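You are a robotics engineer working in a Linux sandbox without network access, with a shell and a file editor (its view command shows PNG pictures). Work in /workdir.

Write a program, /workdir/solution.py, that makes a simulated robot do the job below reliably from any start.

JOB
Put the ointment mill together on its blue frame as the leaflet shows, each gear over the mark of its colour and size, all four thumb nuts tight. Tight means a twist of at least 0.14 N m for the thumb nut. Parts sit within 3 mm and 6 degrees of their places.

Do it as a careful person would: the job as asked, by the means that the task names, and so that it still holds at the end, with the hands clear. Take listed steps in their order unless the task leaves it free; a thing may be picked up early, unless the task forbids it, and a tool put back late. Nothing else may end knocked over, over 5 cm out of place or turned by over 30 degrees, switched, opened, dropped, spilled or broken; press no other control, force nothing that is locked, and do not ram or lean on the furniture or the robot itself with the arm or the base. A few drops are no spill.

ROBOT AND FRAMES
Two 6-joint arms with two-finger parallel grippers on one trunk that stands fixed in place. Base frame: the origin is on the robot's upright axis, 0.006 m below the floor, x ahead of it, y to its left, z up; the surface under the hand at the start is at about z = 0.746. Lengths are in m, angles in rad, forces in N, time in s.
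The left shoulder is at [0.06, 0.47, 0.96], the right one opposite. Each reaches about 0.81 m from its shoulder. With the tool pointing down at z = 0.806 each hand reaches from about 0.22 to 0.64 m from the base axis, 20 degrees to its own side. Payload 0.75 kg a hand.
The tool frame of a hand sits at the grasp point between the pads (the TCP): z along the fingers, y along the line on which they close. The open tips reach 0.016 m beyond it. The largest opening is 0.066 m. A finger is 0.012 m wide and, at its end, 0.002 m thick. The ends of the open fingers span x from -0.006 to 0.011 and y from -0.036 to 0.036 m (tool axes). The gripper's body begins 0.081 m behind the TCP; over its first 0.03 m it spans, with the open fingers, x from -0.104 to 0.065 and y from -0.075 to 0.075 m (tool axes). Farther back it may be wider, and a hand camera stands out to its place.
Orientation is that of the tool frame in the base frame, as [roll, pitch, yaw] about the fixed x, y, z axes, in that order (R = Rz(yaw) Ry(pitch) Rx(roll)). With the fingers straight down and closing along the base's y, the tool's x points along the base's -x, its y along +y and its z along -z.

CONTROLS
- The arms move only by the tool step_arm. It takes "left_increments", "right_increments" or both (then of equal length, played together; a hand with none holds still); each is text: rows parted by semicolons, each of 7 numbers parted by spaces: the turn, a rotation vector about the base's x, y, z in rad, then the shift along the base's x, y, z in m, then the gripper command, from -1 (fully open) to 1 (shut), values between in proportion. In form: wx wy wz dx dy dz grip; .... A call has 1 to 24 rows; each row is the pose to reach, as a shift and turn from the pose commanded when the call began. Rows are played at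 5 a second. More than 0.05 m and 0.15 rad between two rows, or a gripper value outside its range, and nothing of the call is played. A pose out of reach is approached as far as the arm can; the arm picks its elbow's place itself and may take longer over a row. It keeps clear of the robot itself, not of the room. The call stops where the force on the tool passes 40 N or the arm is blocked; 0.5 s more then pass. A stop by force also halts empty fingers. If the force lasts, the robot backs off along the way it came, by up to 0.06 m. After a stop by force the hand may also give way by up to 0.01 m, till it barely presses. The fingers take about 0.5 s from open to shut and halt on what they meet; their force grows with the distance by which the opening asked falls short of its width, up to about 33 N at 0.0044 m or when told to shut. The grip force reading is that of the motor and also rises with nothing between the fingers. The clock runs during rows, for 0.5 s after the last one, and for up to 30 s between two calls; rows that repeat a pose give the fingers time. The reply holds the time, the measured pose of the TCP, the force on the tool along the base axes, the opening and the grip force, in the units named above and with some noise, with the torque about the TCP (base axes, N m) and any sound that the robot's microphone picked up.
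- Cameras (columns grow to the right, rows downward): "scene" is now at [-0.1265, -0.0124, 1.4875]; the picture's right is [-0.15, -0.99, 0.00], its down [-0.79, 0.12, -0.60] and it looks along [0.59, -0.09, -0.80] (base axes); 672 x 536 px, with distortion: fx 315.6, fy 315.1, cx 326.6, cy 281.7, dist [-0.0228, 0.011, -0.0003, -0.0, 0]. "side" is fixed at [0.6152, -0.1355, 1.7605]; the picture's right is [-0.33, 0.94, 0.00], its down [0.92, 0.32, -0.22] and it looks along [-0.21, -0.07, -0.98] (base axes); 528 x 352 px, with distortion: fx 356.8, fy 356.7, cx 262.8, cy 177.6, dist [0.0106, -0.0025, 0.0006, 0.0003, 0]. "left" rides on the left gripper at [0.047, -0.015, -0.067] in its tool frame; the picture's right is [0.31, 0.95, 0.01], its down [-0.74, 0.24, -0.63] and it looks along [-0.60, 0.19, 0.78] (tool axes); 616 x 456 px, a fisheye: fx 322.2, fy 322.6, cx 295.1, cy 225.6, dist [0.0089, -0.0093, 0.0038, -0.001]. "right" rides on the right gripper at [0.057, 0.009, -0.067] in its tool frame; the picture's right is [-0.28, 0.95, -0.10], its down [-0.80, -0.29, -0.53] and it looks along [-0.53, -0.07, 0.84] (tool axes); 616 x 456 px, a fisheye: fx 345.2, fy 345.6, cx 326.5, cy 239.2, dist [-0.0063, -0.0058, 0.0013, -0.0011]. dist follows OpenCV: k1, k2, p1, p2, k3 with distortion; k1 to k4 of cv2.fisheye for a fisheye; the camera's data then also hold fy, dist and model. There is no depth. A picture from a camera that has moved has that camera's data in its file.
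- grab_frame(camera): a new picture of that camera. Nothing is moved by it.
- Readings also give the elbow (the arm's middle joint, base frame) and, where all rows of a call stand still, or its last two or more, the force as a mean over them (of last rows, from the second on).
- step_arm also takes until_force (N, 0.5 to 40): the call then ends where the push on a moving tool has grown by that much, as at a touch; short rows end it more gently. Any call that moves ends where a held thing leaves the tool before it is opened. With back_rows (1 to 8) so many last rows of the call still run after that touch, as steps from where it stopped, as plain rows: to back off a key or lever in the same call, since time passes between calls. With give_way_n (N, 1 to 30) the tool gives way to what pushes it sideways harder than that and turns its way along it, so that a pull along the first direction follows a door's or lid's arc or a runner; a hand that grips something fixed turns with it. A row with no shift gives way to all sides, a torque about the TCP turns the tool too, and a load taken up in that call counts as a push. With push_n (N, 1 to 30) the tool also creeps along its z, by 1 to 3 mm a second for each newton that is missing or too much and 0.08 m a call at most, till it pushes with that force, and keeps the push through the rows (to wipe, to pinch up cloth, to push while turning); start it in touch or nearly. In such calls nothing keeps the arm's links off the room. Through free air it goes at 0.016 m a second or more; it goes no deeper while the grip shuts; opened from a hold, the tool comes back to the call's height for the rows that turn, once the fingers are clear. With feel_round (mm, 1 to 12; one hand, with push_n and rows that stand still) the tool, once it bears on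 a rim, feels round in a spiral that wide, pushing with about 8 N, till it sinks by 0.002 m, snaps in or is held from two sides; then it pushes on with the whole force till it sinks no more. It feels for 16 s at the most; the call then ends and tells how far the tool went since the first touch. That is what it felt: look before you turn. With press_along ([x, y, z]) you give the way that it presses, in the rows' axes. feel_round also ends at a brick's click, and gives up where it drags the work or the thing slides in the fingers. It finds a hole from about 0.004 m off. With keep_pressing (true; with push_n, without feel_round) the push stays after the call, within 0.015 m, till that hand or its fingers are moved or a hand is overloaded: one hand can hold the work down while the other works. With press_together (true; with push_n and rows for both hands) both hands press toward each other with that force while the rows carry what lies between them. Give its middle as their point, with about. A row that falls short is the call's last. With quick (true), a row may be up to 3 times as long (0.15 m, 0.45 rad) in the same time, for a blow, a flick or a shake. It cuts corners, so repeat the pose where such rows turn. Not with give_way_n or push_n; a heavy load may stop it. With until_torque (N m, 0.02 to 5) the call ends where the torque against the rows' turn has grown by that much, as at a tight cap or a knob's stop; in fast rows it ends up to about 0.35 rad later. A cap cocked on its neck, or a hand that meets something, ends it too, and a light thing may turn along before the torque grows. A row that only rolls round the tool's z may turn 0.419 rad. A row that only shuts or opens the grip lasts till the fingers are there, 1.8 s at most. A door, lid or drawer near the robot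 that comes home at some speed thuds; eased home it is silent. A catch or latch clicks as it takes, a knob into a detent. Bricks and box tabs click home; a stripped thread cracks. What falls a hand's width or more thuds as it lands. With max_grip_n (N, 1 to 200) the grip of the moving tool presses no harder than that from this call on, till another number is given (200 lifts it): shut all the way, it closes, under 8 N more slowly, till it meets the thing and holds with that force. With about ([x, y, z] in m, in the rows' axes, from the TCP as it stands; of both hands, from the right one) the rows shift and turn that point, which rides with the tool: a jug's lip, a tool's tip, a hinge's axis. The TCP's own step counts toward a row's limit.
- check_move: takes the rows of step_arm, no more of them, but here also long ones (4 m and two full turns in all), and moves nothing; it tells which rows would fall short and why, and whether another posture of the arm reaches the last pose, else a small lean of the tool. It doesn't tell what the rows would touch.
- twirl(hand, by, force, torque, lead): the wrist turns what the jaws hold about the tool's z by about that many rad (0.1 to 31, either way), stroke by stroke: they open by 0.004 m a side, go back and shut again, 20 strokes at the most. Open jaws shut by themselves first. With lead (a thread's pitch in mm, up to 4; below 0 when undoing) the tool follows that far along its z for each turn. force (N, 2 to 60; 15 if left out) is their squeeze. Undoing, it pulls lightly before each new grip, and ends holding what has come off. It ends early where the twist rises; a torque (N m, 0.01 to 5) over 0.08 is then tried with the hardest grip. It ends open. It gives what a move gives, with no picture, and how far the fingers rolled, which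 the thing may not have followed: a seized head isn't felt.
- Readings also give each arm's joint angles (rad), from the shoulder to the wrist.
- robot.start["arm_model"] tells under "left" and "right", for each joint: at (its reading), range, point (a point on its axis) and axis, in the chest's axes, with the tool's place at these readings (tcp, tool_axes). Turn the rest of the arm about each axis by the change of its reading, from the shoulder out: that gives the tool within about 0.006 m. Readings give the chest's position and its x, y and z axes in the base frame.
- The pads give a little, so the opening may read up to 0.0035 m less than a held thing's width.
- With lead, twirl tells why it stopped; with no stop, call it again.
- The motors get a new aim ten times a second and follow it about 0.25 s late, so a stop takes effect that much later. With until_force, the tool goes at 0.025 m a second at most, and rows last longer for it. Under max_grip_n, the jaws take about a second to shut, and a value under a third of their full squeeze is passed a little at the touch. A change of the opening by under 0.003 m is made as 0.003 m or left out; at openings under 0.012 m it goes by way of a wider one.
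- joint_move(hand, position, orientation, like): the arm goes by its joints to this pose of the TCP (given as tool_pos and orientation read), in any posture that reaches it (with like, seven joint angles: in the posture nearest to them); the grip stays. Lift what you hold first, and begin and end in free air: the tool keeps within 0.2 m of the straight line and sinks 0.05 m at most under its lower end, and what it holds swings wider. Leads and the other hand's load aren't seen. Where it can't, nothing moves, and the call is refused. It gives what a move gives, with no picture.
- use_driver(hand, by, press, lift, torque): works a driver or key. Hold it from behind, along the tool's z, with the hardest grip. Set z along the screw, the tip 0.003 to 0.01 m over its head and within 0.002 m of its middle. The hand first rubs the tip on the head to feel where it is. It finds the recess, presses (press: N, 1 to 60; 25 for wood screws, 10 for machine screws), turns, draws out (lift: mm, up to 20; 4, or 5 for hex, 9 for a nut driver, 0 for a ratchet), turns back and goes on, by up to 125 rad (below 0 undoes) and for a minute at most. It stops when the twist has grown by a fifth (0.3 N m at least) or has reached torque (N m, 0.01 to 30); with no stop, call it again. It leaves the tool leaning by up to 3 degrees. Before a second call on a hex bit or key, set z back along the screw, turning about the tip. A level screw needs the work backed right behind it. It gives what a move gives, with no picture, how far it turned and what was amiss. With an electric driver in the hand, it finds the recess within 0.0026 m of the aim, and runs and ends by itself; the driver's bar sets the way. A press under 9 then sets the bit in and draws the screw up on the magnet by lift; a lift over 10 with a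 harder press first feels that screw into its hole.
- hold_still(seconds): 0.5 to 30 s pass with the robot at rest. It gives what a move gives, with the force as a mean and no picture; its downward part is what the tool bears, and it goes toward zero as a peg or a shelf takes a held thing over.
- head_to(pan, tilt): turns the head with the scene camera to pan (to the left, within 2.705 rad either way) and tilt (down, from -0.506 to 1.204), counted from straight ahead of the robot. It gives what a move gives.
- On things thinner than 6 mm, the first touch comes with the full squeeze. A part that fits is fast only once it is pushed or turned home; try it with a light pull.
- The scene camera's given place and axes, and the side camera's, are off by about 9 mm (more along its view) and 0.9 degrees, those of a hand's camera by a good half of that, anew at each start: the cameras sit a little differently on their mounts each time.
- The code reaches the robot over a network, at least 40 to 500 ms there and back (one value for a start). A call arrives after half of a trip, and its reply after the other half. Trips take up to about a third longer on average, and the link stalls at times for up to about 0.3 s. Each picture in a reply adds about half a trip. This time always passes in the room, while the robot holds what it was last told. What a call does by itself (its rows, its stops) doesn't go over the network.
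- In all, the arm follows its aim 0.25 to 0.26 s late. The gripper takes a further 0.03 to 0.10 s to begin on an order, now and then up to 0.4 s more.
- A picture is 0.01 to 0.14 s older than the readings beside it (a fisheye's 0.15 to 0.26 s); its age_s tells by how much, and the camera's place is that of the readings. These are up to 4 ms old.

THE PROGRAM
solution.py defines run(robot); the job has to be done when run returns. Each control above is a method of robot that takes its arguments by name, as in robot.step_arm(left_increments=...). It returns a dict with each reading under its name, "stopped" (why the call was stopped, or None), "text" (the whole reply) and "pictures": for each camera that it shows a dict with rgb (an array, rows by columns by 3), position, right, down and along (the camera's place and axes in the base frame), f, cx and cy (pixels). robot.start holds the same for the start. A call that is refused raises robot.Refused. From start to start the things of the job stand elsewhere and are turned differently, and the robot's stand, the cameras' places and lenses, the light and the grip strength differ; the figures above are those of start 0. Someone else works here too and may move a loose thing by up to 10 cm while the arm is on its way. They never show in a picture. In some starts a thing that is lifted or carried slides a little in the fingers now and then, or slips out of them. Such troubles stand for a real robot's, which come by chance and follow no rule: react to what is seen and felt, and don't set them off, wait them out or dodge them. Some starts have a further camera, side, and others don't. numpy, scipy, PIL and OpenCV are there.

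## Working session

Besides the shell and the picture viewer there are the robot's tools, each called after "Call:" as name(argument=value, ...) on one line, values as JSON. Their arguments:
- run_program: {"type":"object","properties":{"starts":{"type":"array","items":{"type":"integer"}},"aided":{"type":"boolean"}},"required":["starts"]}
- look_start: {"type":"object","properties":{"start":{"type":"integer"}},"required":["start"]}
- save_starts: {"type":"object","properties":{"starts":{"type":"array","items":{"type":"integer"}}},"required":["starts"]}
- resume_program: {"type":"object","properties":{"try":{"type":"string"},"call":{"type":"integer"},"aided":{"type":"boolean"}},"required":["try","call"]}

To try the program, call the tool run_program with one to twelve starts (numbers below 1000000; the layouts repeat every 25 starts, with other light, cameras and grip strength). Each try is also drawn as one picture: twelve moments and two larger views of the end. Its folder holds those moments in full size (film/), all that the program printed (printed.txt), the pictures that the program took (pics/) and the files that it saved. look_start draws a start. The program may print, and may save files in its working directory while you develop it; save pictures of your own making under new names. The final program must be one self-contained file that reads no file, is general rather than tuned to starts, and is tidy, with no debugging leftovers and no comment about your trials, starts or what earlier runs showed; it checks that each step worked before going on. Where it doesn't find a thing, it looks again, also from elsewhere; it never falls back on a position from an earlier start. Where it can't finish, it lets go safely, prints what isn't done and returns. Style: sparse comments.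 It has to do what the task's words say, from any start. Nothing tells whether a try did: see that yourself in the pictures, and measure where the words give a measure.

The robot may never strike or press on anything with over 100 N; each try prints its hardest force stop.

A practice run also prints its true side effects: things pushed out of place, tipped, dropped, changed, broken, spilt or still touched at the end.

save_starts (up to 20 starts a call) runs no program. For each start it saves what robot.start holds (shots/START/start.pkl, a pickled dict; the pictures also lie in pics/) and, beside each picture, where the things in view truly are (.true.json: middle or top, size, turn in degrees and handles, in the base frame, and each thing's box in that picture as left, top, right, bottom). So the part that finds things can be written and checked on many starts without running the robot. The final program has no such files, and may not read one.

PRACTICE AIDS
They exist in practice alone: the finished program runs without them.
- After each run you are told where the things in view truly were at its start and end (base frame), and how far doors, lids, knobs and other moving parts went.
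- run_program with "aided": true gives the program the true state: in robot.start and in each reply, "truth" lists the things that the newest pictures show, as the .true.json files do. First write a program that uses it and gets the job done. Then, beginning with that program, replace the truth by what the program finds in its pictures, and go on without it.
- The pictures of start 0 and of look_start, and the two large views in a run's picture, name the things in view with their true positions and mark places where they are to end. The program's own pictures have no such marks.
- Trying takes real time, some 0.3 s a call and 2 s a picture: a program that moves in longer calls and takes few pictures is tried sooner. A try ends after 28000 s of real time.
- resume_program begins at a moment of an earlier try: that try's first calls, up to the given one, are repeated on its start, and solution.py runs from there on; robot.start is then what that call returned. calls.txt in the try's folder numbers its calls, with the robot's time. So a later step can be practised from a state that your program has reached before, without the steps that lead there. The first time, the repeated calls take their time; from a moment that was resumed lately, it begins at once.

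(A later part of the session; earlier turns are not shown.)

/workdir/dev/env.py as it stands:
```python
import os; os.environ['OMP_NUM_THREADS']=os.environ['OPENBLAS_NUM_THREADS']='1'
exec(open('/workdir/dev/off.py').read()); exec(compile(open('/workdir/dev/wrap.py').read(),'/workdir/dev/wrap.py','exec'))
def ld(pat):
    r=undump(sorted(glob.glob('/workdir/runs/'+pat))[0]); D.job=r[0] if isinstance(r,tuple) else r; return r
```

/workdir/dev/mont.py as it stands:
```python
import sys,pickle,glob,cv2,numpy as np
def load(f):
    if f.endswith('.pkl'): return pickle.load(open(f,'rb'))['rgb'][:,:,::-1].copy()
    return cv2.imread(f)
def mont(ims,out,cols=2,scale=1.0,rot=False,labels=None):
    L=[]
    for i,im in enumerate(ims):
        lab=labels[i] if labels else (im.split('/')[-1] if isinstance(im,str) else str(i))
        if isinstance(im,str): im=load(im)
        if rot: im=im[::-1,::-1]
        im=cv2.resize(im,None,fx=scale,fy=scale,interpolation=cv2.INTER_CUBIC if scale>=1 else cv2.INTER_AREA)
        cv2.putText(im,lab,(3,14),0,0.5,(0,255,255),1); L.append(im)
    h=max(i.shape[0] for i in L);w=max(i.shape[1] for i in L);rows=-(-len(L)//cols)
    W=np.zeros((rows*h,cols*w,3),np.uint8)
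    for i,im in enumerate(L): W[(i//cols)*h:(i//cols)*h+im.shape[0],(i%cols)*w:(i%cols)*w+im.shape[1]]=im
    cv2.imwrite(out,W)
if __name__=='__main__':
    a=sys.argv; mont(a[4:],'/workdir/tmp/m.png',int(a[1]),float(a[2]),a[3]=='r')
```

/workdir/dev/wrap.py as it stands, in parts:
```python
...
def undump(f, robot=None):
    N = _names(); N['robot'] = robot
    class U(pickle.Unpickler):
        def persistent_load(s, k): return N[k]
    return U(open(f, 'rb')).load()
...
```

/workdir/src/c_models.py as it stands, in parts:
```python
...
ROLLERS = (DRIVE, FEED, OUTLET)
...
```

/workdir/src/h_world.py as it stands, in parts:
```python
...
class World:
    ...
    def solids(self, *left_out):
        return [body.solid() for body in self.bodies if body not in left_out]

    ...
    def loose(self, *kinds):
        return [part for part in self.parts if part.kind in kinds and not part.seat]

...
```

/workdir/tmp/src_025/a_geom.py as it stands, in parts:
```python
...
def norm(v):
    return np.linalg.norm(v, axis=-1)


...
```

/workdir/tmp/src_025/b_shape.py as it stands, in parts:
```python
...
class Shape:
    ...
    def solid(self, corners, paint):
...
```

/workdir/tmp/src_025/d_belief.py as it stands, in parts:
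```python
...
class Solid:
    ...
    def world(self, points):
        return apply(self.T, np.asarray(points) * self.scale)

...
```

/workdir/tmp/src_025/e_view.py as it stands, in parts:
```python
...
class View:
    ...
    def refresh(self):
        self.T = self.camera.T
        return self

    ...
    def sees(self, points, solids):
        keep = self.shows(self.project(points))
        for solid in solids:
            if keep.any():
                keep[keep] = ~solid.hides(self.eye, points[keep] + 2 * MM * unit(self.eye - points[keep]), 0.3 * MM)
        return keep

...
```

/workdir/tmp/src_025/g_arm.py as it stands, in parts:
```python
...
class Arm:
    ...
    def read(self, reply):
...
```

```bash
cd /workdir; cat src/g_arm.py src/f_fit.py
```

```text
# ---------------------------------------------------------------- the arms

UPPER_ARM, FOREARM, WRIST = 0.3059, 0.3, 0.2
JOINTS = ((EZ, 0), (EY, UPPER_ARM), (EY, FOREARM), (EZ, 0), (EY, WRIST), (EZ, 0))
LOWEST = np.array([-2.0, -0.9, 0.16, -2.2, 0.1, -2.95])
HIGHEST = np.array([2.0, 1.405, 2.6, 2.2, 2.14, 2.95])
STIFFNESS, DRAG = 220, 7.5
DOWN = np.diag([-1.0, 1.0, -1.0])
WIDEST = 0.066
PLAY = np.array([2, 13, 4, 2, 1.5, 2]) / 1000
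RISING, RISING_LOADED = np.array([[0, -33, -12, 0, 0, 0], [0, -1.3, -0.8, 0, 0, 0]]) / 1000
SCATTER = np.array([1, 2, 4.5, 2.2, 3.5, 2.5]) / 1000
CARE = np.array([1, 1, 0.5, 0.04, 0.04, 0.06])
JOINT_SETS = np.array(list(itertools.product((0, 1), repeat=6)))


def links(shoulder, q):
    """The pose at the end of each link."""
    poses = [pose(shoulder)]
    for (axis, length), angle in zip(JOINTS, q):
        R = rot(axis * angle)
        poses.append(poses[-1] @ pose(R[:, 2] * length, R))
    return poses


def joints_for(shoulder, T, least_bend=0.0):
    """The joint angles for a pose, or for the nearest one at that height where the arm is too short."""
    wrist = T[:3, 3] - WRIST * T[:3, 2] - shoulder
    longest = UPPER_ARM ** 2 + FOREARM ** 2 + 2 * UPPER_ARM * FOREARM * np.cos(least_bend)
    wrist[:2] = capped(wrist[:2], np.sqrt(max(longest - wrist[2] ** 2, 1e-4)))
    elbow = np.arccos(np.clip((wrist @ wrist - UPPER_ARM ** 2 - FOREARM ** 2) / (2 * UPPER_ARM * FOREARM), -1, 1))
    azimuth = np.arctan2(wrist[1], wrist[0])
    lift = np.arctan2(np.hypot(*wrist[:2]), wrist[2])
    lift -= np.arctan2(FOREARM * np.sin(elbow), UPPER_ARM + FOREARM * np.cos(elbow))
    M = (rot(EZ * azimuth) @ rot(EY * (lift + elbow))).T @ T[:3, :3]
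    return np.array([azimuth, lift, elbow, np.arctan2(M[1, 2], M[0, 2]), np.arccos(np.clip(M[2, 2], -1, 1)),
                     np.arctan2(M[2, 1], -M[2, 0])])


def flipped(q):
    """The other posture of the wrist for the same pose."""
    return np.r_[q[:3], wrap(q[3] + np.pi), -q[4], wrap(q[5] + np.pi)]


class Posture:
    """Where the tool truly is at given joint readings, by the arm's estimated errors."""

    SPREAD = np.r_[[0.012] * 3, [0.04] * 3, [0.008] * 2, [0.005] * 2, [4 * MM] * 3, [0.002] * 2]

    def __init__(self, arm, q):
        self.arm, self.q = arm, q

    @staticmethod
    def bending(q):
        """How the joints' zero errors and their sag under gravity enter the angles."""
        load = np.zeros((6, 4))
        level, upright = np.sin(q[1] + q[2]), np.cos(q[1] + q[2])
        load[1, 0] = 0.6 * np.sin(q[1]) + 0.4 * level - 0.8
        load[2, 1] = level - 0.9
        load[3, 2] = level * np.sin(q[3]) * np.sin(q[4])
        load[4, 3] = level * np.cos(q[3]) * np.cos(q[4]) + upright * np.sin(q[4])
        return np.c_[np.eye(6), load]

    def links(self):
        return links(self.arm.shoulder, self.q + self.bending(self.q) @ self.arm.errors.value[:10])

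    @property
    def T(self):
        return self.arm.footing() @ self.links()[-1]

    def joint_twists(self):
        return np.array([twist_matrix(T)[:, 3:] @ axis for T, (axis, _) in zip(self.links(), JOINTS)]).T

    def twists(self):
        footing = twist_matrix(pose(self.arm.shoulder))[:, :5]
        return [(self.arm.errors, np.c_[self.joint_twists() @ self.bending(self.q), footing])]

    def slack(self):
        """How far the hand may still be from that, in its own axes."""
        joints = np.linalg.solve(twist_matrix(self.T), self.joint_twists()) * np.repeat([0.001, 0.002], 3)
        return np.c_[joints, np.diag(np.repeat([0.2 * MM, 0.0005], 3))]


class Arm:
    """One arm: its readings, its estimated errors and its moves."""

    def __init__(self, rig, name):
        self.rig, self.name = rig, name
        self.side = 1 if name == "left" else -1
        self.shoulder = np.array([0.06, 0.47 * self.side, 0.96])
        self.parking = pose((0.33, 0.45 * self.side, 1.06), DOWN)
        self.errors = Numbers(np.zeros(len(Posture.SPREAD)))
        self.hand, self.q = Node(None, np.eye(4)), np.zeros(6)
        self.grip, self.width, self.load, self.other, self.view = WIDEST, 0.0, None, None, None
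        self.read(rig.robot.start)
        self.aim, self.adrift, self.bias, self.taken_up = self.q, True, np.zeros(6), np.zeros(6)
        self.mount = Offset(inv(self.hand.T) @ camera_pose(rig.picture(name, rig.robot.start)))
        rig.belief.start(self.errors, Posture.SPREAD)
        rig.belief.start(self.mount, [4 * MM] * 3 + [0.4 * DEG] * 3)

    def read(self, reply):
        def value(key):
            return np.array(reply[f"{self.name}_{key}"], float)

        R = Rotation.from_euler("xyz", value("orientation")).as_matrix()
        q = joints_for(self.shoulder, pose(value("tool_pos"), R))
        self.opening, self.angles = float(value("opening")), value("joint angles")
        self.force, self.twist = value("wrist_force"), value("ft_torque")[2]
        q = flipped(q) if self.angles[5] < 0 else q
        if norm(q - self.q) > 1e-4:
            keep, self.q = np.exp(-2 * norm(q - self.q)), q
            self.hand.parent = Posture(self, q)
            slack = self.hand.parent.slack() * (2 if self.load else 1)
            self.hand.offset = self.rig.belief.pass_on(self.hand.offset, keep, slack)

    def bodies(self):
        """The fingers, the palm and the forearm as they stand now."""
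        hand = Node(self.hand.parent, self.hand.offset)
        return [*(Body("finger", FINGERS[side], hand, pose(EY * side * self.opening / 2)) for side in (-1, 1)),
                Body("palm", PALM, hand, np.eye(4)), Body("forearm", LINK, None, links(self.shoulder, self.q)[3])]

    def footing(self):
        errors = self.errors.value
        return shifted(turned(np.eye(4), np.r_[errors[13:], 0], self.shoulder), errors[10:13])

    def pose_at(self, q):
        return Posture(self, q).T @ self.hand.offset.value

    @property
    def aimed(self):
        return self.pose_at(self.aim)

    def solve(self, T, bend=LOWEST[2]):
        errors = self.errors.value[:10]
        true = joints_for(self.shoulder, inv(self.footing()) @ T @ inv(self.hand.offset.value), bend + errors[2])
        return wrap(true - Posture.bending(true - Posture.bending(true) @ errors) @ errors)

    def give(self, T):
        """How far a newton moves the hand up or down at this pose."""
        return norm(T[:2, 3] - self.shoulder[:2]) ** 2 / STIFFNESS

    def sag(self, T):
        """How far the rising hand trails its aim."""
        return (DRAG + (self.load.kind.weight if self.load else 0)) * self.give(T) + 2 * MM

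    @staticmethod
    def room(q):
        """How far the joints are from their limits."""
        return min((q - LOWEST).min(), (HIGHEST - q).min())

    def rows(self, postures):
        """The text for step_arm that leads through these joint postures."""
        start, turn, rows = links(self.shoulder, self.aim)[-1], np.zeros(3), []
        for q in postures:
            step = gap(links(self.shoulder, q)[-1], start)
            turn = min(step[3:], step[3:] - 2 * np.pi * unit(step[3:]), key=lambda vector: norm(vector - turn))
            rows.append(" ".join(f"{x:.5f}" for x in np.r_[turn, step[:3], 1 - 2 * self.grip / WIDEST]))
        return ";".join(rows)

    def moved(self, postures, stopped):
        """Each joint trails its aim by a bias, and by as much of its play as the move has taken up."""
        for q in postures:
            self.aim, self.taken_up = q, np.clip(self.taken_up + q - self.aim, -PLAY, PLAY)
        if stopped:
            self.aim, self.adrift = self.q, True
        else:
            self.bias = self.aim - self.q - self.taken_up

    def follow(self, waypoints, pace=0.04):
        """Goes through the postures at `pace` metres a row; false where the move was stopped."""
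        postures, shares = [self.aim], np.linspace(0, 1, 13)
        for q in np.clip(waypoints, LOWEST - 0.02, HIGHEST + 0.02):
            way = postures[-1] + shares[:, None] * (q - postures[-1])
            poses = [links(self.shoulder, between)[-1] for between in way]
            steps = np.array([gap(B, A) for A, B in zip(poses, poses[1:])])
            # A nearly straight elbow has to go slowly, or its friction reads as a blow.
            elbow = abs(np.diff(way[:, 1:3], axis=0)).sum(1) / (4 * pace * np.maximum(way[1:, 2], 0.55) ** 3)
            rows = np.max([norm(steps[:, :3]) / pace, norm(steps[:, 3:]) / 0.135, elbow + 1e-9], 0).cumsum()
            chosen = np.interp(np.linspace(0, rows[-1], int(rows[-1]) + 2)[1:], np.r_[0, rows], shares)
            postures += [way[0] + share * (q - way[0]) for share in chosen]
        return all(self.rig.play({self: postures[i:i + 24]}) for i in range(1, len(postures), 24))

    def roll(self, angle):
        """Turns the last joint alone, to this angle."""
        angles = np.linspace(self.aim[5], angle, int(abs(angle - self.aim[5]) / 0.405) + 2)[1:]
        if not self.rig.play({self: [np.r_[self.aim[:5], a] for a in angles]}):
            raise Trouble(f"the {self.name} hand was stopped while it turned")

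    def anchor(self):
        """At first, and after a stop, the commanded pose is known only roughly; a move by the joints sets it anew."""
        T, before = links(self.shoulder, self.aim)[-1], self.q
        with contextlib.suppress(Trouble):
            self.rig.call("joint_move", hand=self.name, position=T[:3, 3].tolist(), like=self.angles.tolist(),
                          orientation=Rotation.from_matrix(T[:3, :3]).as_euler("xyz").tolist())
            self.adrift, self.taken_up = False, np.clip(self.taken_up + 3 * (self.q - before), -PLAY, PLAY)
            self.moved([], False)

    def way(self, shift, turn=(0, 0, 0), about=None, pace=0.012):
        """Postures that move the aim along a straight line."""
        start = self.aimed
        end = shifted(turned(start, turn, start[:3, 3] if about is None else about), shift)
        return [self.solve(T) for T in line(start, end, pace)]

    def glide(self, shift, pace=0.01):
        return self.follow(self.way(shift, pace=pace))

    def rise(self, shift):
        """A straight move upward, aimed ahead by as much as the rising joints trail."""
        trail = RISING + RISING_LOADED * (self.load.kind.weight if self.load else 0)
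        return self.follow([self.solve(T) + trail for T in line(self.hand.T, shifted(self.hand.T, shift), 0.009)], 0.012)

    def steer(self, step, about):
        """A small move. Each joint that turns adds scatter, so only those turn that are worth it."""
        slopes = CARE[:, None] * np.linalg.solve(twist_matrix(pose(about)), self.hand.parent.joint_twists())
        wanted = slopes @ wrap(self.solve(shifted(turned(self.hand.T, step[3:], about), step[:3])) - self.q)
        changes = np.linalg.pinv(slopes * JOINT_SETS[:, None]) @ wanted * JOINT_SETS
        costs = norm(changes @ slopes.T - wanted) ** 2 + JOINT_SETS @ (0.55 * SCATTER * norm(slopes.T)) ** 2
        change = changes[np.argmin(costs + 1e-4 * norm(changes) ** 2)]
        goal, bias, taken_up = self.q + change, self.bias, np.sign(change) * PLAY
        free = self.follow([self.q + bias + 0.7 * taken_up, goal + bias + taken_up], 0.02)
        if free:
            self.bias, self.taken_up = bias + 0.4 * (goal - self.q), taken_up
        return free

    def settle(self, rider, target, within, tries=7):
        """Steers a pose that rides on the hand to the target."""
        bias = self.bias
        for _ in range(tries):
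            error = gap(target, rider.T)
            if (norm(error[:2]) < within and abs(error[2]) < within + 0.9 * MM
                    and norm(error[3:5]) < within / 0.06 + 0.012 and abs(error[5]) < within / 0.06):
                return True
            if not self.steer(error, rider.T[:3, 3]) or abs(self.bias - bias)[[0, 1, 2, 4]].max() > 0.04:
                self.bias = bias
                raise Trouble(f"the {self.name} hand can't get to its place")
        return False

    def ease(self):
        """In free air the aim can lie no farther from the readings than friction allows."""
        step = gap(self.aimed, self.hand.T)
        if norm(step[:2]) > 0.02 or not -0.01 < step[2] < self.sag(self.hand.T) + 0.016 or norm(step[3:]) > 0.09:
            self.aim, self.adrift = self.solve(shifted(self.hand.T, EZ * 6 * MM)), True
            self.anchor()
            return False
        return True

    def relax(self):
        self.steer(np.zeros(6), self.hand.T[:3, 3])

        self.grip = opening
        self.rig.play({self: [self.aim] * 2})

    @property
    def holding(self):
        return self.grip == 0 and max(self.width - 8 * MM, 0.25 * self.width) < self.opening < self.width + 5 * MM


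class Rig:
    """The robot's controls and cameras."""

    def __init__(self, robot, belief):
        self.robot, self.belief, self.head, self.still = robot, belief, None, True
        self.arms, self.stand = [Arm(self, name) for name in HANDS], Body("stand", STAND, None, np.eye(4))
        self.arms[0].other, self.arms[1].other = self.arms[::-1]

    def call(self, control, **arguments):
        try:
            reply = getattr(self.robot, control)(**arguments)
        except self.robot.Refused as refusal:
            raise Trouble(f"{control} was refused: {refusal}") from refusal
        self.still = control == "hold_still"
        for arm in self.arms:
            arm.read(reply)
        return reply

    def play(self, moves):
        """One call of step_arm through some postures for each arm; false where it was stopped."""
        stopped = self.call("step_arm", **{f"{arm.name}_increments": arm.rows(way) for arm, way in moves.items()})["stopped"]
        for arm, way in moves.items():
            arm.moved(way, stopped)
        return not stopped

    def picture(self, camera, reply=None):
        if reply is None or camera not in reply["pictures"]:
            if not self.still:
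                self.call("hold_still", seconds=0.5)
            reply = self.robot.grab_frame(camera=camera)
        return reply["pictures"][camera]

    def look(self, arm):
        picture = self.picture(arm.name)
        fingers = arm.bodies()[:2]
        arm.view = View(picture, Node(fingers[0].parent, arm.mount), fingers + arm.other.bodies() + [self.stand])
        return arm.view

    def turn_head(self, pan, tilt):
        self.call("head_to", pan=pan, tilt=tilt)
        self.head = None

    def overview(self):
        picture = self.picture("scene")
        self.head = self.head or Node(None, camera_pose(picture))
        return View(picture, self.head, [body for arm in self.arms for body in arm.bodies()] + [self.stand])


# ---------------------------------------------------------------- fitting bodies to pictures

class Sighting:
    """The edges of one body in one view, and how they move with the unknowns."""

    def __init__(self, belief, root, view, body, others):
        solid = body.solid()
        hiding = [other.solid() for other in others + view.blockers if other is not body]
        points, self.normals, self.weights = view.refresh().edges(solid, hiding)
        self.view, self.pixels = view, view.project(points)
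        self.slopes = view.slopes(points, solid.T[:3, 3])
        self.across = (self.slopes * self.normals[..., None]).sum(1)
        motion = belief.matrix(body.twists()) - belief.matrix(view.camera.twists())
        self.motion = np.vstack([motion, belief.matrix([(body.scale, np.eye(1) / solid.scale)])]) @ root
        middle = points.mean(0) if len(points) else solid.middle
        blur = 0.1 * MM + 0.0005 * norm(middle - view.eye)
        floor = np.zeros((7, 7))
        floor[:6, :6] = twist_matrix(pose(middle)) * np.repeat([blur, blur / body.shape.reach], 3)
        floor[:, 6] = np.r_[solid.T[:3, 3] - middle, 0, 0, 0, 1] * blur / body.shape.reach
        self.floor = floor @ floor.T


def align(sightings, rng):
    """Searches the range that the belief allows for the step that lays the edges on those of the pictures."""
    picks = [rng.permutation(len(s.pixels))[:220] for s in sightings]
    moves = [(s.slopes[p] @ s.motion) for s, p in zip(sightings, picks)]
    stacked = np.concatenate(moves)
    _, sizes, axes = np.linalg.svd(stacked.reshape(-1, stacked.shape[2]), full_matrices=False)
    sizes = sizes / np.sqrt(len(stacked))
    axes, sizes = axes[sizes > 0.7], sizes[sizes > 0.7]
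    if not len(sizes) or sizes[0] < 1.5:
        return np.zeros(stacked.shape[2])
    moves = [m @ axes.T for m in moves]

    def merit(steps, width):
        total = 0
        for s, p, m in zip(sightings, picks, moves):
            cells = s.view.cell(s.pixels[p] + np.einsum("pak,nk->npa", m, steps, optimize=True))
            distances = np.float32(s.view.distances[(bin_of(s.normals[p]), *cells)])
            total = total + 1 / (1 + (distances / width) ** 2) @ s.weights[p]
        return total / len(stacked) - 0.004 * (steps ** 2).sum(1)

    steps = np.vstack([np.zeros(len(sizes)), 1.3 * rng.normal(size=(2500, len(sizes)))])
    for width in np.geomspace(max(2.0, sizes[0] / 4), 1.2, 7):
        best = steps[np.argsort(-merit(steps, width))[:40]]
        scatter = rng.normal(size=(800, len(sizes))) * np.minimum(0.6 * width / sizes, 0.6)
        steps = np.vstack([best, np.tile(best, (20, 1)) + scatter])
    return best[0] @ axes


def match(sightings, moved, span, widths):
    """Least squares on the nearest edges; gives the step, its information and the share of edges that agree."""
    found = [s.view.steps(s.pixels, s.normals, span) for s in sightings]
    own = [np.zeros(7) for _ in sightings]
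    for width in np.repeat(widths, 2):
        information, pull, terms, shares = np.eye(len(moved)), -moved, [], []
        for s, (offsets, strengths), twist in zip(sightings, found, own):
            fits = strengths * np.exp(-0.5 * ((offsets - (s.across @ twist)[:, None]) / width) ** 2)
            weights = s.weights * fits.max(1)
            weighted = s.across.T * weights * 0.3 / width ** 2
            h, c = weighted @ s.across, weighted @ offsets[np.arange(len(fits)), fits.argmax(1)]
            soften = np.linalg.inv(np.eye(7) + h @ s.floor)
            terms.append((soften @ h, soften @ c))
            information = information + s.motion.T @ terms[-1][0] @ s.motion
            pull = pull + s.motion.T @ terms[-1][1]
            shares.append(weights.sum())
        step = np.linalg.solve(information, pull)
        own = [s.motion @ step + s.floor @ (c - h @ s.motion @ step) for s, (h, c) in zip(sightings, terms)]
    return step, information, sum(shares) / sum(s.weights.sum() for s in sightings)


def fit(belief, pairs, others=(), search=True):
    """Updates the belief from (view, body) pairs; gives the share of edges that agree and how many there are."""
    root, moved = belief.root(), np.zeros(len(belief.owners))
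    for span, widths in [(0, None)] * search + [(7, (3, 2, 1.4)), (4, (1.4, 1.0))]:
        sightings = [Sighting(belief, root, view, body, list(others)) for view, body in pairs]
        sightings = [s for s in sightings if s.weights.sum() > 8]
        if not sightings:
            return 0.0, 0.0
        if widths is None:
            step = align(sightings, np.random.default_rng(0))
        else:
            step, information, share = match(sightings, moved, span, widths)
        belief.nudge(root @ step)
        moved = moved + step
    cov = root @ np.linalg.solve(information, root.T)
    belief.cov = (cov + cov.T) / 2
    return share, sum(s.weights.sum() for s in sightings)


def paint_share(views, body, others):
    """How well the colours agree, for the paint that agrees least."""
    solid, hits, counts = body.solid(), np.zeros(len(PAINTS)), np.zeros(len(PAINTS))
    for view in views:
        points, paints = body.shape.surface(solid.local(view.refresh().eye))
        points = solid.world(points)
        seen = view.sees(points, [other.solid() for other in others + view.blockers if other is not body])
        np.add.at(hits, paints, seen * view.paints[(paints, *view.cell(view.project(points)))])
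        np.add.at(counts, paints, seen)
    return min(((hits + 2) / (counts + 2))[PAINTS.index(paint)] for paint in body.shape.paints
               if paint != "steel" or set(body.shape.paints) == {"steel"})


TILE, CELLS = 0.14, 29
OFFSETS = np.array(list(itertools.product(np.linspace(-1, 1, CELLS), repeat=2)))
KNOTS = np.array(list(itertools.product((-1, 0, 1), (-1, 0, 1), (0,))))
BLEND = np.prod([np.where(k == 0, 1 - u * u, u * (u + k) / 2)
                 for u, k in zip(OFFSETS.T[..., None], KNOTS.T)], 0).astype(np.float32)


def tile_merit(view, evidence, solid):
    """How well the picture bears out the solid at each cell of the tile around it."""
    points, normals, weights = view.edges(solid, framed=False)
    every = slice(None, None, len(points) // 70 + 1)
    spots, paints = solid.shape.surface(solid.local(view.eye))
    points = np.vstack([points[every], solid.world(spots[::2])])
    layers = np.r_[bin_of(normals[every]), BINS + paints[::2]]
    weights = np.r_[weights[every] / weights[every].sum(), np.full(len(spots[::2]), 0.35 / len(spots[::2]))]
    knots = view.project(points + KNOTS[:, None] * TILE / 2).astype(np.float32) + np.float32(0.5)
    columns, rows = (np.clip(BLEND @ knots[..., i], 0, int(view.size[i]) - 1).astype(np.int32) for i in (0, 1))
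    return np.float32(evidence.take((layers * view.size[1] + rows) * view.size[0] + columns)) @ np.float32(weights)


def best_first(scored):
    return sorted(scored, key=lambda entry: -entry[0])


def scan(views, body, rest, region, others):
    """The merits and poses, turned from `rest` about the upright, at which the body shows best on the table."""
    others = [other.solid() for other in others if other is not body]
    hiding = [others + [b.solid() for b in view.refresh().blockers] for view in views]
    arc = 2 * np.pi / (body.shape.folds if abs(rest[2, 2]) > 0.99 else 1)
    count = int(arc * norm(apply(rest, body.shape.corners)[:, :2]).max() / (7 * MM)) + 1
    wanted = [PAINTS.index(paint) for paint in set(body.shape.paints)]
    evidence, peaks = {}, []
    for x, y in itertools.product(*(np.arange(low + TILE / 2, high + TILE / 2 - MM, TILE) for low, high in region)):
        height = apply(rest, body.shape.middle)[2]
        probes = np.c_[OFFSETS[::4] * (TILE / 2 + 0.7 * body.shape.reach) + (x, y), np.full(len(OFFSETS[::4]), height)]
        seen = [view.sees(probes, solids) for view, solids in zip(views, hiding)]
        worth = [s.mean() ** 2 / max(0.3, norm(view.eye - (x, y, height))) for view, s in zip(views, seen)]
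        chosen = [i for i in np.argsort(worth)[::-1][:3] if seen[i].mean() > 0.15]
        shown = [views[i].paints[(slice(None), *views[i].cell(views[i].project(probes[seen[i]])))] for i in chosen]
        if not chosen or not np.hstack(shown)[wanted].any(1).all():
            continue
        for i in chosen:
            if i not in evidence:
                evidence[i] = views[i].evidence(hiding[i], np.clip(0.7 / (views[i].eye[2] - height), 1.2, 4))
        yaws = np.arange(count) * arc / count
        merits = np.array([np.mean([tile_merit(views[i], evidence[i], body.solid(flat_pose(x, y, 0, yaw) @ rest))
                                    for i in chosen], 0) for yaw in yaws])
        best = merits.max(0).reshape(CELLS, CELLS)
        for cell in np.flatnonzero(best == cv2.dilate(best, np.ones((5, 5), np.uint8))):
            T = flat_pose(*(OFFSETS[cell] * TILE / 2 + (x, y)), 0, yaws[merits[:, cell].argmax()]) @ rest
            peaks.append((best.flat[cell], T))
    distinct = []
    for merit, T in best_first(peaks)[:80]:
        if all(norm(T[:2, 3] - known[:2, 3]) > 0.018 for _, known in distinct):
            distinct.append((merit, T))
    return distinct
```

```bash
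cd /workdir; cat src/d_belief.py; cat dev/mk.sh; cat dev/s1.py; cat dev/s3.py
```

```text
# ---------------------------------------------------------------- what is known, and how well

class Numbers:
    """Unknowns that add up."""

    def __init__(self, value):
        self.value = np.array(value, float)

    def nudge(self, step):
        self.value = self.value + step


class Offset(Numbers):
    """An unknown pose; its error is a shift and a turn in its own axes."""

    def nudge(self, step):
        self.value = self.value @ pose(step[:3], rot(step[3:]))


def twist_matrix(T):
    """Takes a shift and turn in the axes of T to the motion about the base's origin."""
    R = T[:3, :3]
    return np.block([[R, np.cross(T[:3, 3], R.T).T], [np.zeros((3, 3)), R]])


class Node:
    """A pose that hangs on its parent's."""

    def __init__(self, parent, offset):
        self.parent = parent
        self.offset = offset if isinstance(offset, Offset) else Offset(offset)

    @property
    def T(self):
        return self.offset.value if self.parent is None else self.parent.T @ self.offset.value

    def twists(self):
        return [(self.offset, twist_matrix(self.T))] + (self.parent.twists() if self.parent else [])

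    def hang(self, parent, T):
        self.parent, self.offset.value = parent, inv(parent.T) @ T

    @contextlib.contextmanager
    def supposed(self, T):
        kept = self.offset.value
        self.hang(self.parent, T)
        try:
            yield
        finally:
            self.offset.value = kept


class Solid:
    """A shape at a fixed pose."""

    def __init__(self, shape, T, scale=1.0):
        self.shape, self.T, self.scale = shape, T, scale
        self.middle = self.world(shape.middle)

    def local(self, points):
        return (points - self.T[:3, 3]) @ self.T[:3, :3] / self.scale

    def world(self, points):
        return apply(self.T, np.asarray(points) * self.scale)

    def hides(self, eye, points, grow):
        eye, points = self.local(eye), self.local(points)
        near = norm(np.cross(unit(points - eye), self.shape.middle - eye)) < self.shape.reach + grow
        if near.any():
            near[near] = np.isfinite(self.shape.crossings(eye, points[near], grow)).any(1)
        return near

    def distance(self, points, enough):
        """How near the points come, or `enough` where all are farther off."""
        points = self.local(points)
        near = (abs(points - self.shape.middle) < self.shape.half + enough).all(1)
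        return min(enough, self.shape.distance(points[near]).min()) if near.any() else enough

    def clearance(self, other, enough):
        if norm(self.middle - other.middle) > self.shape.reach + other.shape.reach + enough:
            return enough
        return min(a.distance(b.world(b.shape.wire), enough) for a, b in ((self, other), (other, self)))


class Body(Node):
    """A thing whose pose is being estimated."""

    def __init__(self, name, shape, parent, offset, scale=None):
        super().__init__(parent, offset)
        self.name, self.shape, self.scale = name, shape, scale or Numbers([1.0])

    def solid(self, T=None):
        return Solid(self.shape, self.T if T is None else T, self.scale.value[0])


class Belief:
    """The joint covariance of all unknowns."""

    def __init__(self):
        self.owners, self.cov = [], np.zeros((0, 0))

    def slot(self, unknown):
        return np.array([i for i, owner in enumerate(self.owners) if owner is unknown], int)

    def drop(self, unknown):
        keep = [i for i, owner in enumerate(self.owners) if owner is not unknown]
        self.owners, self.cov = [self.owners[i] for i in keep], self.cov[np.ix_(keep, keep)]

    def fix(self, unknown):
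        """Takes an unknown's value as certain."""
        slot = self.slot(unknown)
        self.cov = self.cov - self.cov[:, slot] @ np.linalg.pinv(self.cov[np.ix_(slot, slot)], 1e-9) @ self.cov[slot]
        self.drop(unknown)

    def loosen(self, unknown, spread):
        """Adds independent errors, given as standard deviations or as the columns of a matrix."""
        spread = np.diag(spread) if np.ndim(spread) == 1 else spread
        if unknown not in self.owners:
            self.owners = self.owners + [unknown] * len(spread)
        self.cov = np.pad(self.cov, (0, len(self.owners) - len(self.cov)))
        self.cov[np.ix_(self.slot(unknown), self.slot(unknown))] += spread @ spread.T

    def start(self, unknown, spread):
        self.drop(unknown)
        self.loosen(unknown, spread)

    def pass_on(self, old, keep, spread):
        """A new offset that keeps a share of the old one, which stays as it is from now on."""
        new = Offset(nudged(np.eye(4), keep * gap(old.value, np.eye(4))))
        factor = np.array([keep if owner is old else 1.0 for owner in self.owners])
        self.owners = [new if owner is old else owner for owner in self.owners]
        self.cov = self.cov * np.outer(factor, factor)
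        self.loosen(new, np.sqrt(1 - keep ** 2) * spread)
        return new

    def matrix(self, terms):
        result = np.zeros((len(terms[0][1]), len(self.owners)))
        for unknown, block in terms:
            if unknown in self.owners:
                result[:, self.slot(unknown)] += block
        return result

    def root(self):
        values, vectors = np.linalg.eigh(self.cov)
        return vectors * np.sqrt(np.maximum(values, 0))

    def nudge(self, step):
        for unknown in dict.fromkeys(self.owners):
            unknown.nudge(step[self.slot(unknown)])

    def snapshot(self):
        return self.owners, self.cov, {unknown: unknown.value for unknown in self.owners}

    def restore(self, snapshot):
        self.owners, self.cov, values = snapshot
        for unknown, value in values.items():
            unknown.value = value


#!/bin/sh
cd /workdir; cat src/*.py dev/wrap.py dev/$1.py > solution.py; python3 -m pyflakes solution.py 2>/dev/null | head; python3 -m py_compile solution.py
def scenario(robot):
    _run(robot)
def toss(job, part, rng):
    """dev only: pick a part and let it fall, as a slip would"""
    carry = job.plan.best_carry(part, [job.world.seat_pose([s for k, s in STEPS if k is part.kind][0])])
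    if not carry: return False
    arm = carry.arm; job.pick(part, carry)
    way = arm.way(np.r_[rng.normal(0, .008, 2), rng.uniform(.03, .075)], np.r_[rng.normal(0, .16, 2), 0], pace=0.02)
    arm.follow(way, 0.025); arm.set_grip(min(WIDEST, arm.width + 0.008))
    part.hang(job.world.table, part.T); arm.load = None; job.back_off(arm)
    return True
def scenario(robot):
    job = Assembly(robot); w = job.world; rng = np.random.default_rng(D.start)
    job.survey(); job.persist(job.bring_rollers); job.persist(job.bring_frame)
    for kind in (CHUTE, HOPPER, POT, NUT, BAR, GUARD, NUT, BAR, ROLLERS[D.start % 3]):
        try:
            part = min(w.loose(kind), key=lambda p: p.T[0, 3])
            if not toss(job, part, rng): continue
            w.forget(part); views = job.look_over(*part.T[:2, 3], 4)
            for a in job.arms: job.park(a)
            views.append(job.rig.overview())
            dump((job, part, views), 'st/%04d_fell.pkl' % D.n); L('FELL', part.name, true_of(part))
        except Trouble as e:
            L('skipped', e)
            for a in job.arms: job.let_go(a)
```

```bash
cd /workdir; cat dev/wrap.py | head -120; cat dev/fell.py; cat dev/fake.py; ls runs/024_start19/raw | head -400 | tail -300 | awk 'NR%25==0'
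```

```text
# ======== development wrapper: logging, overlays, checkpoints
import pickle, time, os, re, io, traceback, functools
np.set_printoptions(precision=1, suppress=True, linewidth=220)
_G = globals()
class D:
    n = 0; t = 0.0; depth = 0; truth = {}; job = None; out = None; pending = []; live = False; shares = []
def _names():
    N = {k: v for k, v in _G.items() if isinstance(v, (Shape, Kind)) or (isinstance(v, type) and v.__module__ == Shape.__module__)}
    N.update({k + '.shape': v.shape for k, v in list(N.items()) if isinstance(v, Kind)}); N.update({'F%d' % k: v for k, v in FINGERS.items()})
    return N
def dump(obj, f):
    ids = {id(v): k for k, v in _names().items()}
    class P(pickle.Pickler):
        def persistent_id(s, o): return 'robot' if isinstance(o, Proxy) else ids.get(id(o))
    with open(f, 'wb') as h: P(h).dump(obj)
def undump(f, robot=None):
    N = _names(); N['robot'] = robot
    class U(pickle.Unpickler):
        def persistent_load(s, k): return N[k]
    return U(open(f, 'rb')).load()
_vi = View.__init__
def _vinit(s, picture, camera, blockers=()):
    _vi(s, picture, camera, blockers); s.meta = {k: v for k, v in picture.items() if k != 'rgb'}
    if D.live: D.pending.append(s)
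def _vset(s, d):
    _vi(s, dict(d['meta'], rgb=cv2.imread(d['meta']['file'])[:, :, ::-1]), Node(None, d['T'])); s.__dict__.update(d)
def _vcopy(s):
    v = object.__new__(View); v.__dict__.update(s.__dict__); return v
View.__init__ = _vinit; View.__setstate__ = _vset; View.__copy__ = _vcopy
View.__getstate__ = lambda s: {k: getattr(s, k) for k in ('meta', 'camera', 'blockers', 'T')}
def L(*a):
    line_ = '%4d %5.0f ' % (D.n, D.t) + ' ' * D.depth + ' '.join(('%.2f' % x if isinstance(x, float) else str(x)) for x in a)
    if D.out: D.out.write(line_ + '\n'); D.out.flush()
    else: print(line_)
class Proxy:
    def __init__(s, r): s.r = r; s.start = r.start; s.Refused = r.Refused
    def __getattr__(s, name):
        def f(**kw):
            D.n += 1; rep = getattr(s.r, name)(**kw); D.t = rep.get('time_s', D.t)
            extra = ' | '.join(l for l in rep.get('text', '').split('\n') if l and not re.match(r'(left|right|chest|head|time_s|stops so far)[_ :]', l))[:300]
            if extra and name != 'grab_frame': L('!!', name, extra)
            if name == 'grab_frame':
                p = rep['pictures'][kw['camera']]; p['file'] = os.path.abspath('raw/%04d_%s.png' % (D.n, kw['camera']))
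                cv2.imwrite(p['file'], np.ascontiguousarray(p['rgb'][:, :, ::-1])); D.truth = rep.get('truth', []); pickle.dump(D.truth, open(p['file'][:-4] + '.truth', 'wb'))
            else:
                D.calls.write('%d %s %s\n' % (D.n, name, ' '.join('%s %s F%s tz%.2f q6 %.2f o%.1f/%.0f' % (h[0], np.array(rep[h + '_tool_pos']) * 1e3, np.array(rep[h + '_wrist_force']), rep[h + '_ft_torque'][2], rep[h + '_joint angles'][6], rep[h + '_opening'] * 1e3, rep[h + '_finger_force']) for h in HANDS if h + '_increments' in kw or kw.get('hand') == h) + ' '.join(' d%s' % (np.array(v.split(';')[-1].split(), float) * 1e3) for k, v in kw.items() if 'incr' in k))); D.calls.flush()
            return rep
        return f
def draw(v, bodies, sc=1.5):
    v.refresh(); al = list(bodies) + v.blockers
    im = cv2.resize(v.rgb[:, :, ::-1], None, fx=sc, fy=sc, interpolation=cv2.INTER_CUBIC); im = (255 * (im / 255.) ** 0.75).astype(np.uint8)
    for b in list(bodies) + v.blockers[:2]:
        col = (0, 255, 0) if any(a.load is b for a in D.job.arms) else (255, 0, 255)
        for p in v.project(v.edges(b.solid(), [o.solid() for o in al if o is not b])[0]):
            cv2.circle(im, tuple(np.rint(((p + .5) * sc - .5) * 8).astype(int).tolist()), 6, col, -1, cv2.LINE_AA, 3)
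    return im[::-1, ::-1].copy() if v.fisheye else im
def flush():
    for v in D.pending:
        if D.job.world.frame: cv2.imwrite(v.meta['file'].replace('raw/', 'ov/').replace('.png', '.jpg'), draw(v, D.job.world.bodies))
    D.pending = []
def told(x):
    if isinstance(x, Carry): return '<%s c%.1f lean%.0f drop%.0f>' % (x.arm.name, x.cost, np.arccos(-x.grasp.R[2, 2]) / DEG, x.drop * 1e3)
    if isinstance(x, (Arm, Body, Kind)): return x.name
    if isinstance(x, np.ndarray) and x.shape == (4, 4): return '%s@%.0f' % (x[:3, 3] * 1e3, yaw_of(x) / DEG)
    if isinstance(x, (float, np.floating)): return '%.4f' % x
    if isinstance(x, (bool, np.bool_, int, str, Exception)) or x is None: return str(x)
    if isinstance(x, (list, tuple)) and len(x) < 5: return '(' + ','.join(told(y) for y in x) + ')'
    return '.'
def trace(cls, name, enter=True, after=None, save=False, ov=False):
    if not hasattr(cls, name): return
    f = getattr(cls, name)
    @functools.wraps(f)
    def g(s, *a, **k):
        if enter: L(name, *[told(x) for x in a])
        if save and D.live: dump((D.job, a, k), 'st/%04d_%s.pkl' % (D.n, name))
        ctx = after(s, *a, **k) if after else None
        if ctx: next(ctx)
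        D.depth += 1; t = time.process_time()
        try: r = f(s, *a, **k)
        except Trouble as e:
            if not hasattr(e, 'told'): L('TROUBLE', name, e); e.told = 1
            raise
        finally:
            D.depth -= 1
            if ov and D.live: flush()
        if ctx: L('=' + name, *ctx.send(r))
        if time.process_time() - t > 6 and cls in (Planner, World): L('slow', name, time.process_time() - t)
        return r
    setattr(cls, name, g)
def mmdeg(e): return np.r_[e[:3] * 1e3, e[3:] / DEG]
def true_of(part):
    C = [o for o in D.truth if o['name'].endswith(part.name)]
    if not C: return ''
    m = part.solid().middle; o = min(C, key=lambda o: norm(m - o['centre'])); return 'vs truth %s yaw %.0f/%.0f tilt %.0f/%s' % ((m - o['centre']) * 1e3, yaw_of(part.T) / DEG, o['yaw'], tilt_of(part.T) / DEG, o['tilt'])
def a_settle(s, rider, target, *a, **k):
    n = D.n; r = yield; yield r, D.n - n, mmdeg(gap(rider.T, target)), 'b', np.rint(s.bias * 1e3).astype(int), 'q3 %.2f' % s.q[2]
def a_track(s, part, views, *a, **k):
    T = inv(views[0].camera.T) @ part.T; D.shares = []; r = yield; C = views[0].camera.T
    yield part.name, float(r), D.shares, 'moved', mmdeg(gap(part.T, C @ T)), true_of(part)
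def a_mill(s, views, *a, **k):
    F = s.world.frame; T = [inv(v.camera.T) @ F.T @ pose((0, .03, .08)) for v in views]; D.shares = []; r = yield
    yield r, D.shares, *[mmdeg(gap(F.T @ pose((0, .03, .08)), v.camera.T @ t)) for v, t in zip(views, T)], true_of(F)
_sink = Handler.sink
def _sink2(arm, target, *a):
    n = D.n; r = _sink(arm, target, *a); L('=sink', D.n - n, mmdeg(gap(arm.load.T, target)), 'Fz', arm.force[2]); return r
Handler.sink = staticmethod(_sink2)
def a_ret(s, *a, **k):
    r = yield; yield [told(x) for x in a[:1]] + [told(r)]
def a_travel(s, arm, goal):
    r = yield; yield arm.name, told(goal), mmdeg(gap(arm.hand.T, goal))
def a_grip(s, opening):
    r = yield; yield s.name, opening * 1e3, s.opening * 1e3
def a_find(s, kind, *a, **k):
    r = yield; yield [kind.name] + [true_of(p) or told(p.T) for p in r]
_fit, _ps = fit, paint_share
def fit(*a, **k):
    r = _fit(*a, **k); D.shares.append('%.2f/%d' % r); return r
def paint_share(*a, **k):
    r = _ps(*a, **k); D.shares.append('p%.2f' % r); return r
# offline: find fallen parts in the saved drop pictures
exec(open('/workdir/dev/env.py').read())
F=sorted(glob.glob('/workdir/runs/025_start*/st/*_fell.pkl'))
if __name__=='__main__':
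  for i in eval(sys.argv[1]):
    f=F[i]; job,part,views=undump(f); D.job=job; w=job.world; t=time.time(); x,y=part.T[:2,3]; reg=((x-.14,x+.14),(y-.14,y+.14)); views=views[:3]
    D.truth=sum((pickle.load(open(v.meta['file'][:-4]+'.truth','rb')) for v in views),[])
    up=best_first(w.upright_trials(part.kind,views,reg,1)); fl=w.fallen_trials(part.kind,views,reg)
    print(i,f[14:],part.name,'cpu',round(time.time()-t))
    last=None
    for s,T in up[:1]+fl:
        if last is None or norm(gap(T,last)*[1,1,1,.02,.02,0])>.004: print('    %.2f'%s,true_of(Part(part.kind,w,T)),flush=True)
        last=T
    pickle.dump(best_first(up+fl),open('/workdir/tmp/fell%d.pkl'%i,'wb'))
# offline dry run of the planning with true poses and an ideal robot (no pictures)
exec(open('/workdir/dev/env.py').read())
KN={'mill frame':FRAME,'drive roller':DRIVE,'feed roller':FEED,'outlet roller':OUTLET,'clamp bar':BAR,'gear guard':GUARD,'hopper':HOPPER,'outlet chute':CHUTE,'catch pot':POT,'thumb nut':NUT}
class Fake:
    class Refused(Exception): pass
    def joint_move(s,hand,position,orientation,like): s.cmd[hand]=pose(position,Rotation.from_euler('xyz',orientation).as_matrix()); return s.r
    def __init__(s,n): s.cmd={}; s.rng=np.random.default_rng(n); s.start=pickle.load(open(f'/workdir/shots/{n}/start.pkl','rb')); s.r=dict(s.start,stopped=None,text='',left_wrist_force=[0,0,0],right_wrist_force=[0,0,0])
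    def step_arm(s,**k):
        D.n+=1
        for h in HANDS:
            if h+'_increments' in k:
                R=np.array([r.split() for r in k[h+'_increments'].split(';')],float); r=R[-1]; D.t+=.2*len(R)+.7
                d=np.diff(np.vstack([np.zeros(7),R]),axis=0); assert norm(d[:,3:6]).max()<.05 and len(R)<=24 and abs(r[6])<=1
                sh=np.array([.06,.47*(1 if h=='left' else -1),.96]); T=pose(s.r[h+'_tool_pos'],Rotation.from_euler('xyz',s.r[h+'_orientation']).as_matrix()); q=joints_for(sh,T); C=s.cmd.get(h,T)
                for row,dd in zip(R,d):
                    if abs(dd[:6]).max()<1e-7: continue
                    s.cmd[h]=nudged(C,np.roll(row[:6],3)); u=joints_for(sh,nudged(s.cmd[h],s.rng.normal(size=6)*np.repeat([.55e-3,2.5e-3],3)),.1)-q-np.array([.7,-20,-10,0,0,.7])*1e-3
                    b=np.array([1.8,14,3,1.5,1,1.5])*1e-3; q=q+np.where(abs(u)>b+np.array([1,2,5,2.5,4,3])*1e-3,u-np.sign(u)*b,0)
                T=links(sh,q)[-1]; s.r[h+'_tool_pos']=T[:3,3]; s.r[h+'_orientation']=Rotation.from_matrix(T[:3,:3]).as_euler('xyz')
                s.r[h+'_opening']=.033*(1-r[6]) if r[6]<1 else s.r[h+'_opening']-.01*(getattr(s,'g',0)<1); s.g=r[6]
        return s.r
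    def hold_still(s,**k): return s.r
    head_to=hold_still
def fake(n,dx=0,dy=0):
    robot=Fake(n); D.job=job=Assembly(robot); w=job.world; T=things(n); f=[o for o in T if o['name']=='mill frame'][0]; D.n=D.t=0
    w.scale.value=np.array([sum(f['size'])/.576*.994]); w.table.offset.value=pose((.45,0,f['foot_top_z'][0]))
    for o in T:
        if o['name'] in KN:
            k=KN[o['name']]; P=shifted(truthT(o,w.size),(dx,dy,0))
            if k not in ROLLERS: P[2,3]=w.height
            if k is FRAME: w.frame=Part(k,w,P)
            else: w.parts.append(Part(k,w,P))
    pic=robot.start['pictures']; w.bound(View(pic['scene'],Node(None,shifted(camera_pose(pic['scene']),(dx,dy,0)))))
    for a in job.arms: a.view=View(pic[a.name],Node(a.hand,a.mount))
    job.rig.look=lambda a:a.view; job.sight=lambda *a:None; job.follow_mill=job.follow_load=lambda *a:True; Arm.holding=True; w.track=lambda *a:1
    def sink(arm,target,floor,e=0): arm.settle(arm.load,shifted(target,EZ*max(floor,0)),MM); return max(floor,0)
    job.screw_down=lambda *a:None
    job.sink=sink
    for a in job.arms: job.park(a)
    return job
if __name__=='__main__':
    for n in eval(sys.argv[1]):
        if len(sys.argv)<3: D.out=open('/workdir/tmp/fake%d.txt'%n,'w')
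        t=time.time(); job=fake(n); bad=[]
        try:
            print(n,[len(job.plan.tour(a,job.world.frame.T[:3,3]+EZ*.04,6)) for a in job.arms],end=' '); tr,bl=job.plan.frame_track(); print(told(tr[-1]),[b.name for b in bl],end=' ')
            job.bring_rollers(); job.bring_frame(); print(told(job.world.frame.T),gap(job.world.cradle.T,job.world.cradle_home)[:2]*1e3,end=" ")
            for k,seat in STEPS:
                try: job.complete(k,seat)
                except Trouble as e:
                    bad.append(str(e)); p=job.world.occupant(seat) or job.world.loose(k)[0]; p.hang(job.world.frame,job.world.seat_pose(seat)); p.seat=seat
                    for a in job.arms: a.load=None
            job.inspect(); job.withdraw()
        except Trouble as e: bad.append(str(e))
        print(bad,'sim',round(D.t),'cpu',round(time.time()-t),flush=True)
0353_left.png
0415_right.truth
0476_left.png
0520_right.truth
0594_right.png
0651_right.truth
0722_right.png
0780_left.truth
0835_right.png
0949_left.truth
1059_left.png
1206_left.truth
```

```bash
cd /workdir; cat > /tmp/cr.py <<'E'
exec(open('/workdir/dev/env.py').read())
best=[]
for f in sorted(glob.glob('/workdir/runs/024_start1[69]/st/*'))+sorted(glob.glob('/workdir/runs/024_start21/st/*')):
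    if not f.endswith(('follow_load.pkl','track.pkl')): continue
    n=int(os.path.basename(f)[:4])
    if not 300<n<520: continue
    try: job,a,k=undump(f)
    except Exception as e: continue
    w=job.world
    if len(w.loose(*ROLLERS))>1: continue
    for v in a[1]:
        v.refresh(); c=w.cradle.solid(); p=c.world(c.shape.corners)
        s=v.sees(p,[b.solid() for b in v.blockers]+w.solids(w.cradle)).mean()/norm(v.eye-c.middle)
        best.append((s,v.meta['file']))
for b in sorted(set(best))[::-1][:4]: print(b[1])
E
python3 /tmp/cr.py > /tmp/l.txt; cat /tmp/l.txt; python3 dev/mont.py 2 1.2 r $(cat /tmp/l.txt)
```

```text
/workdir/runs/024_start19/raw/0375_left.png
/workdir/runs/024_start16/raw/0329_left.png
/workdir/runs/024_start16/raw/0333_left.png
/workdir/runs/024_start19/raw/0395_left.png
```

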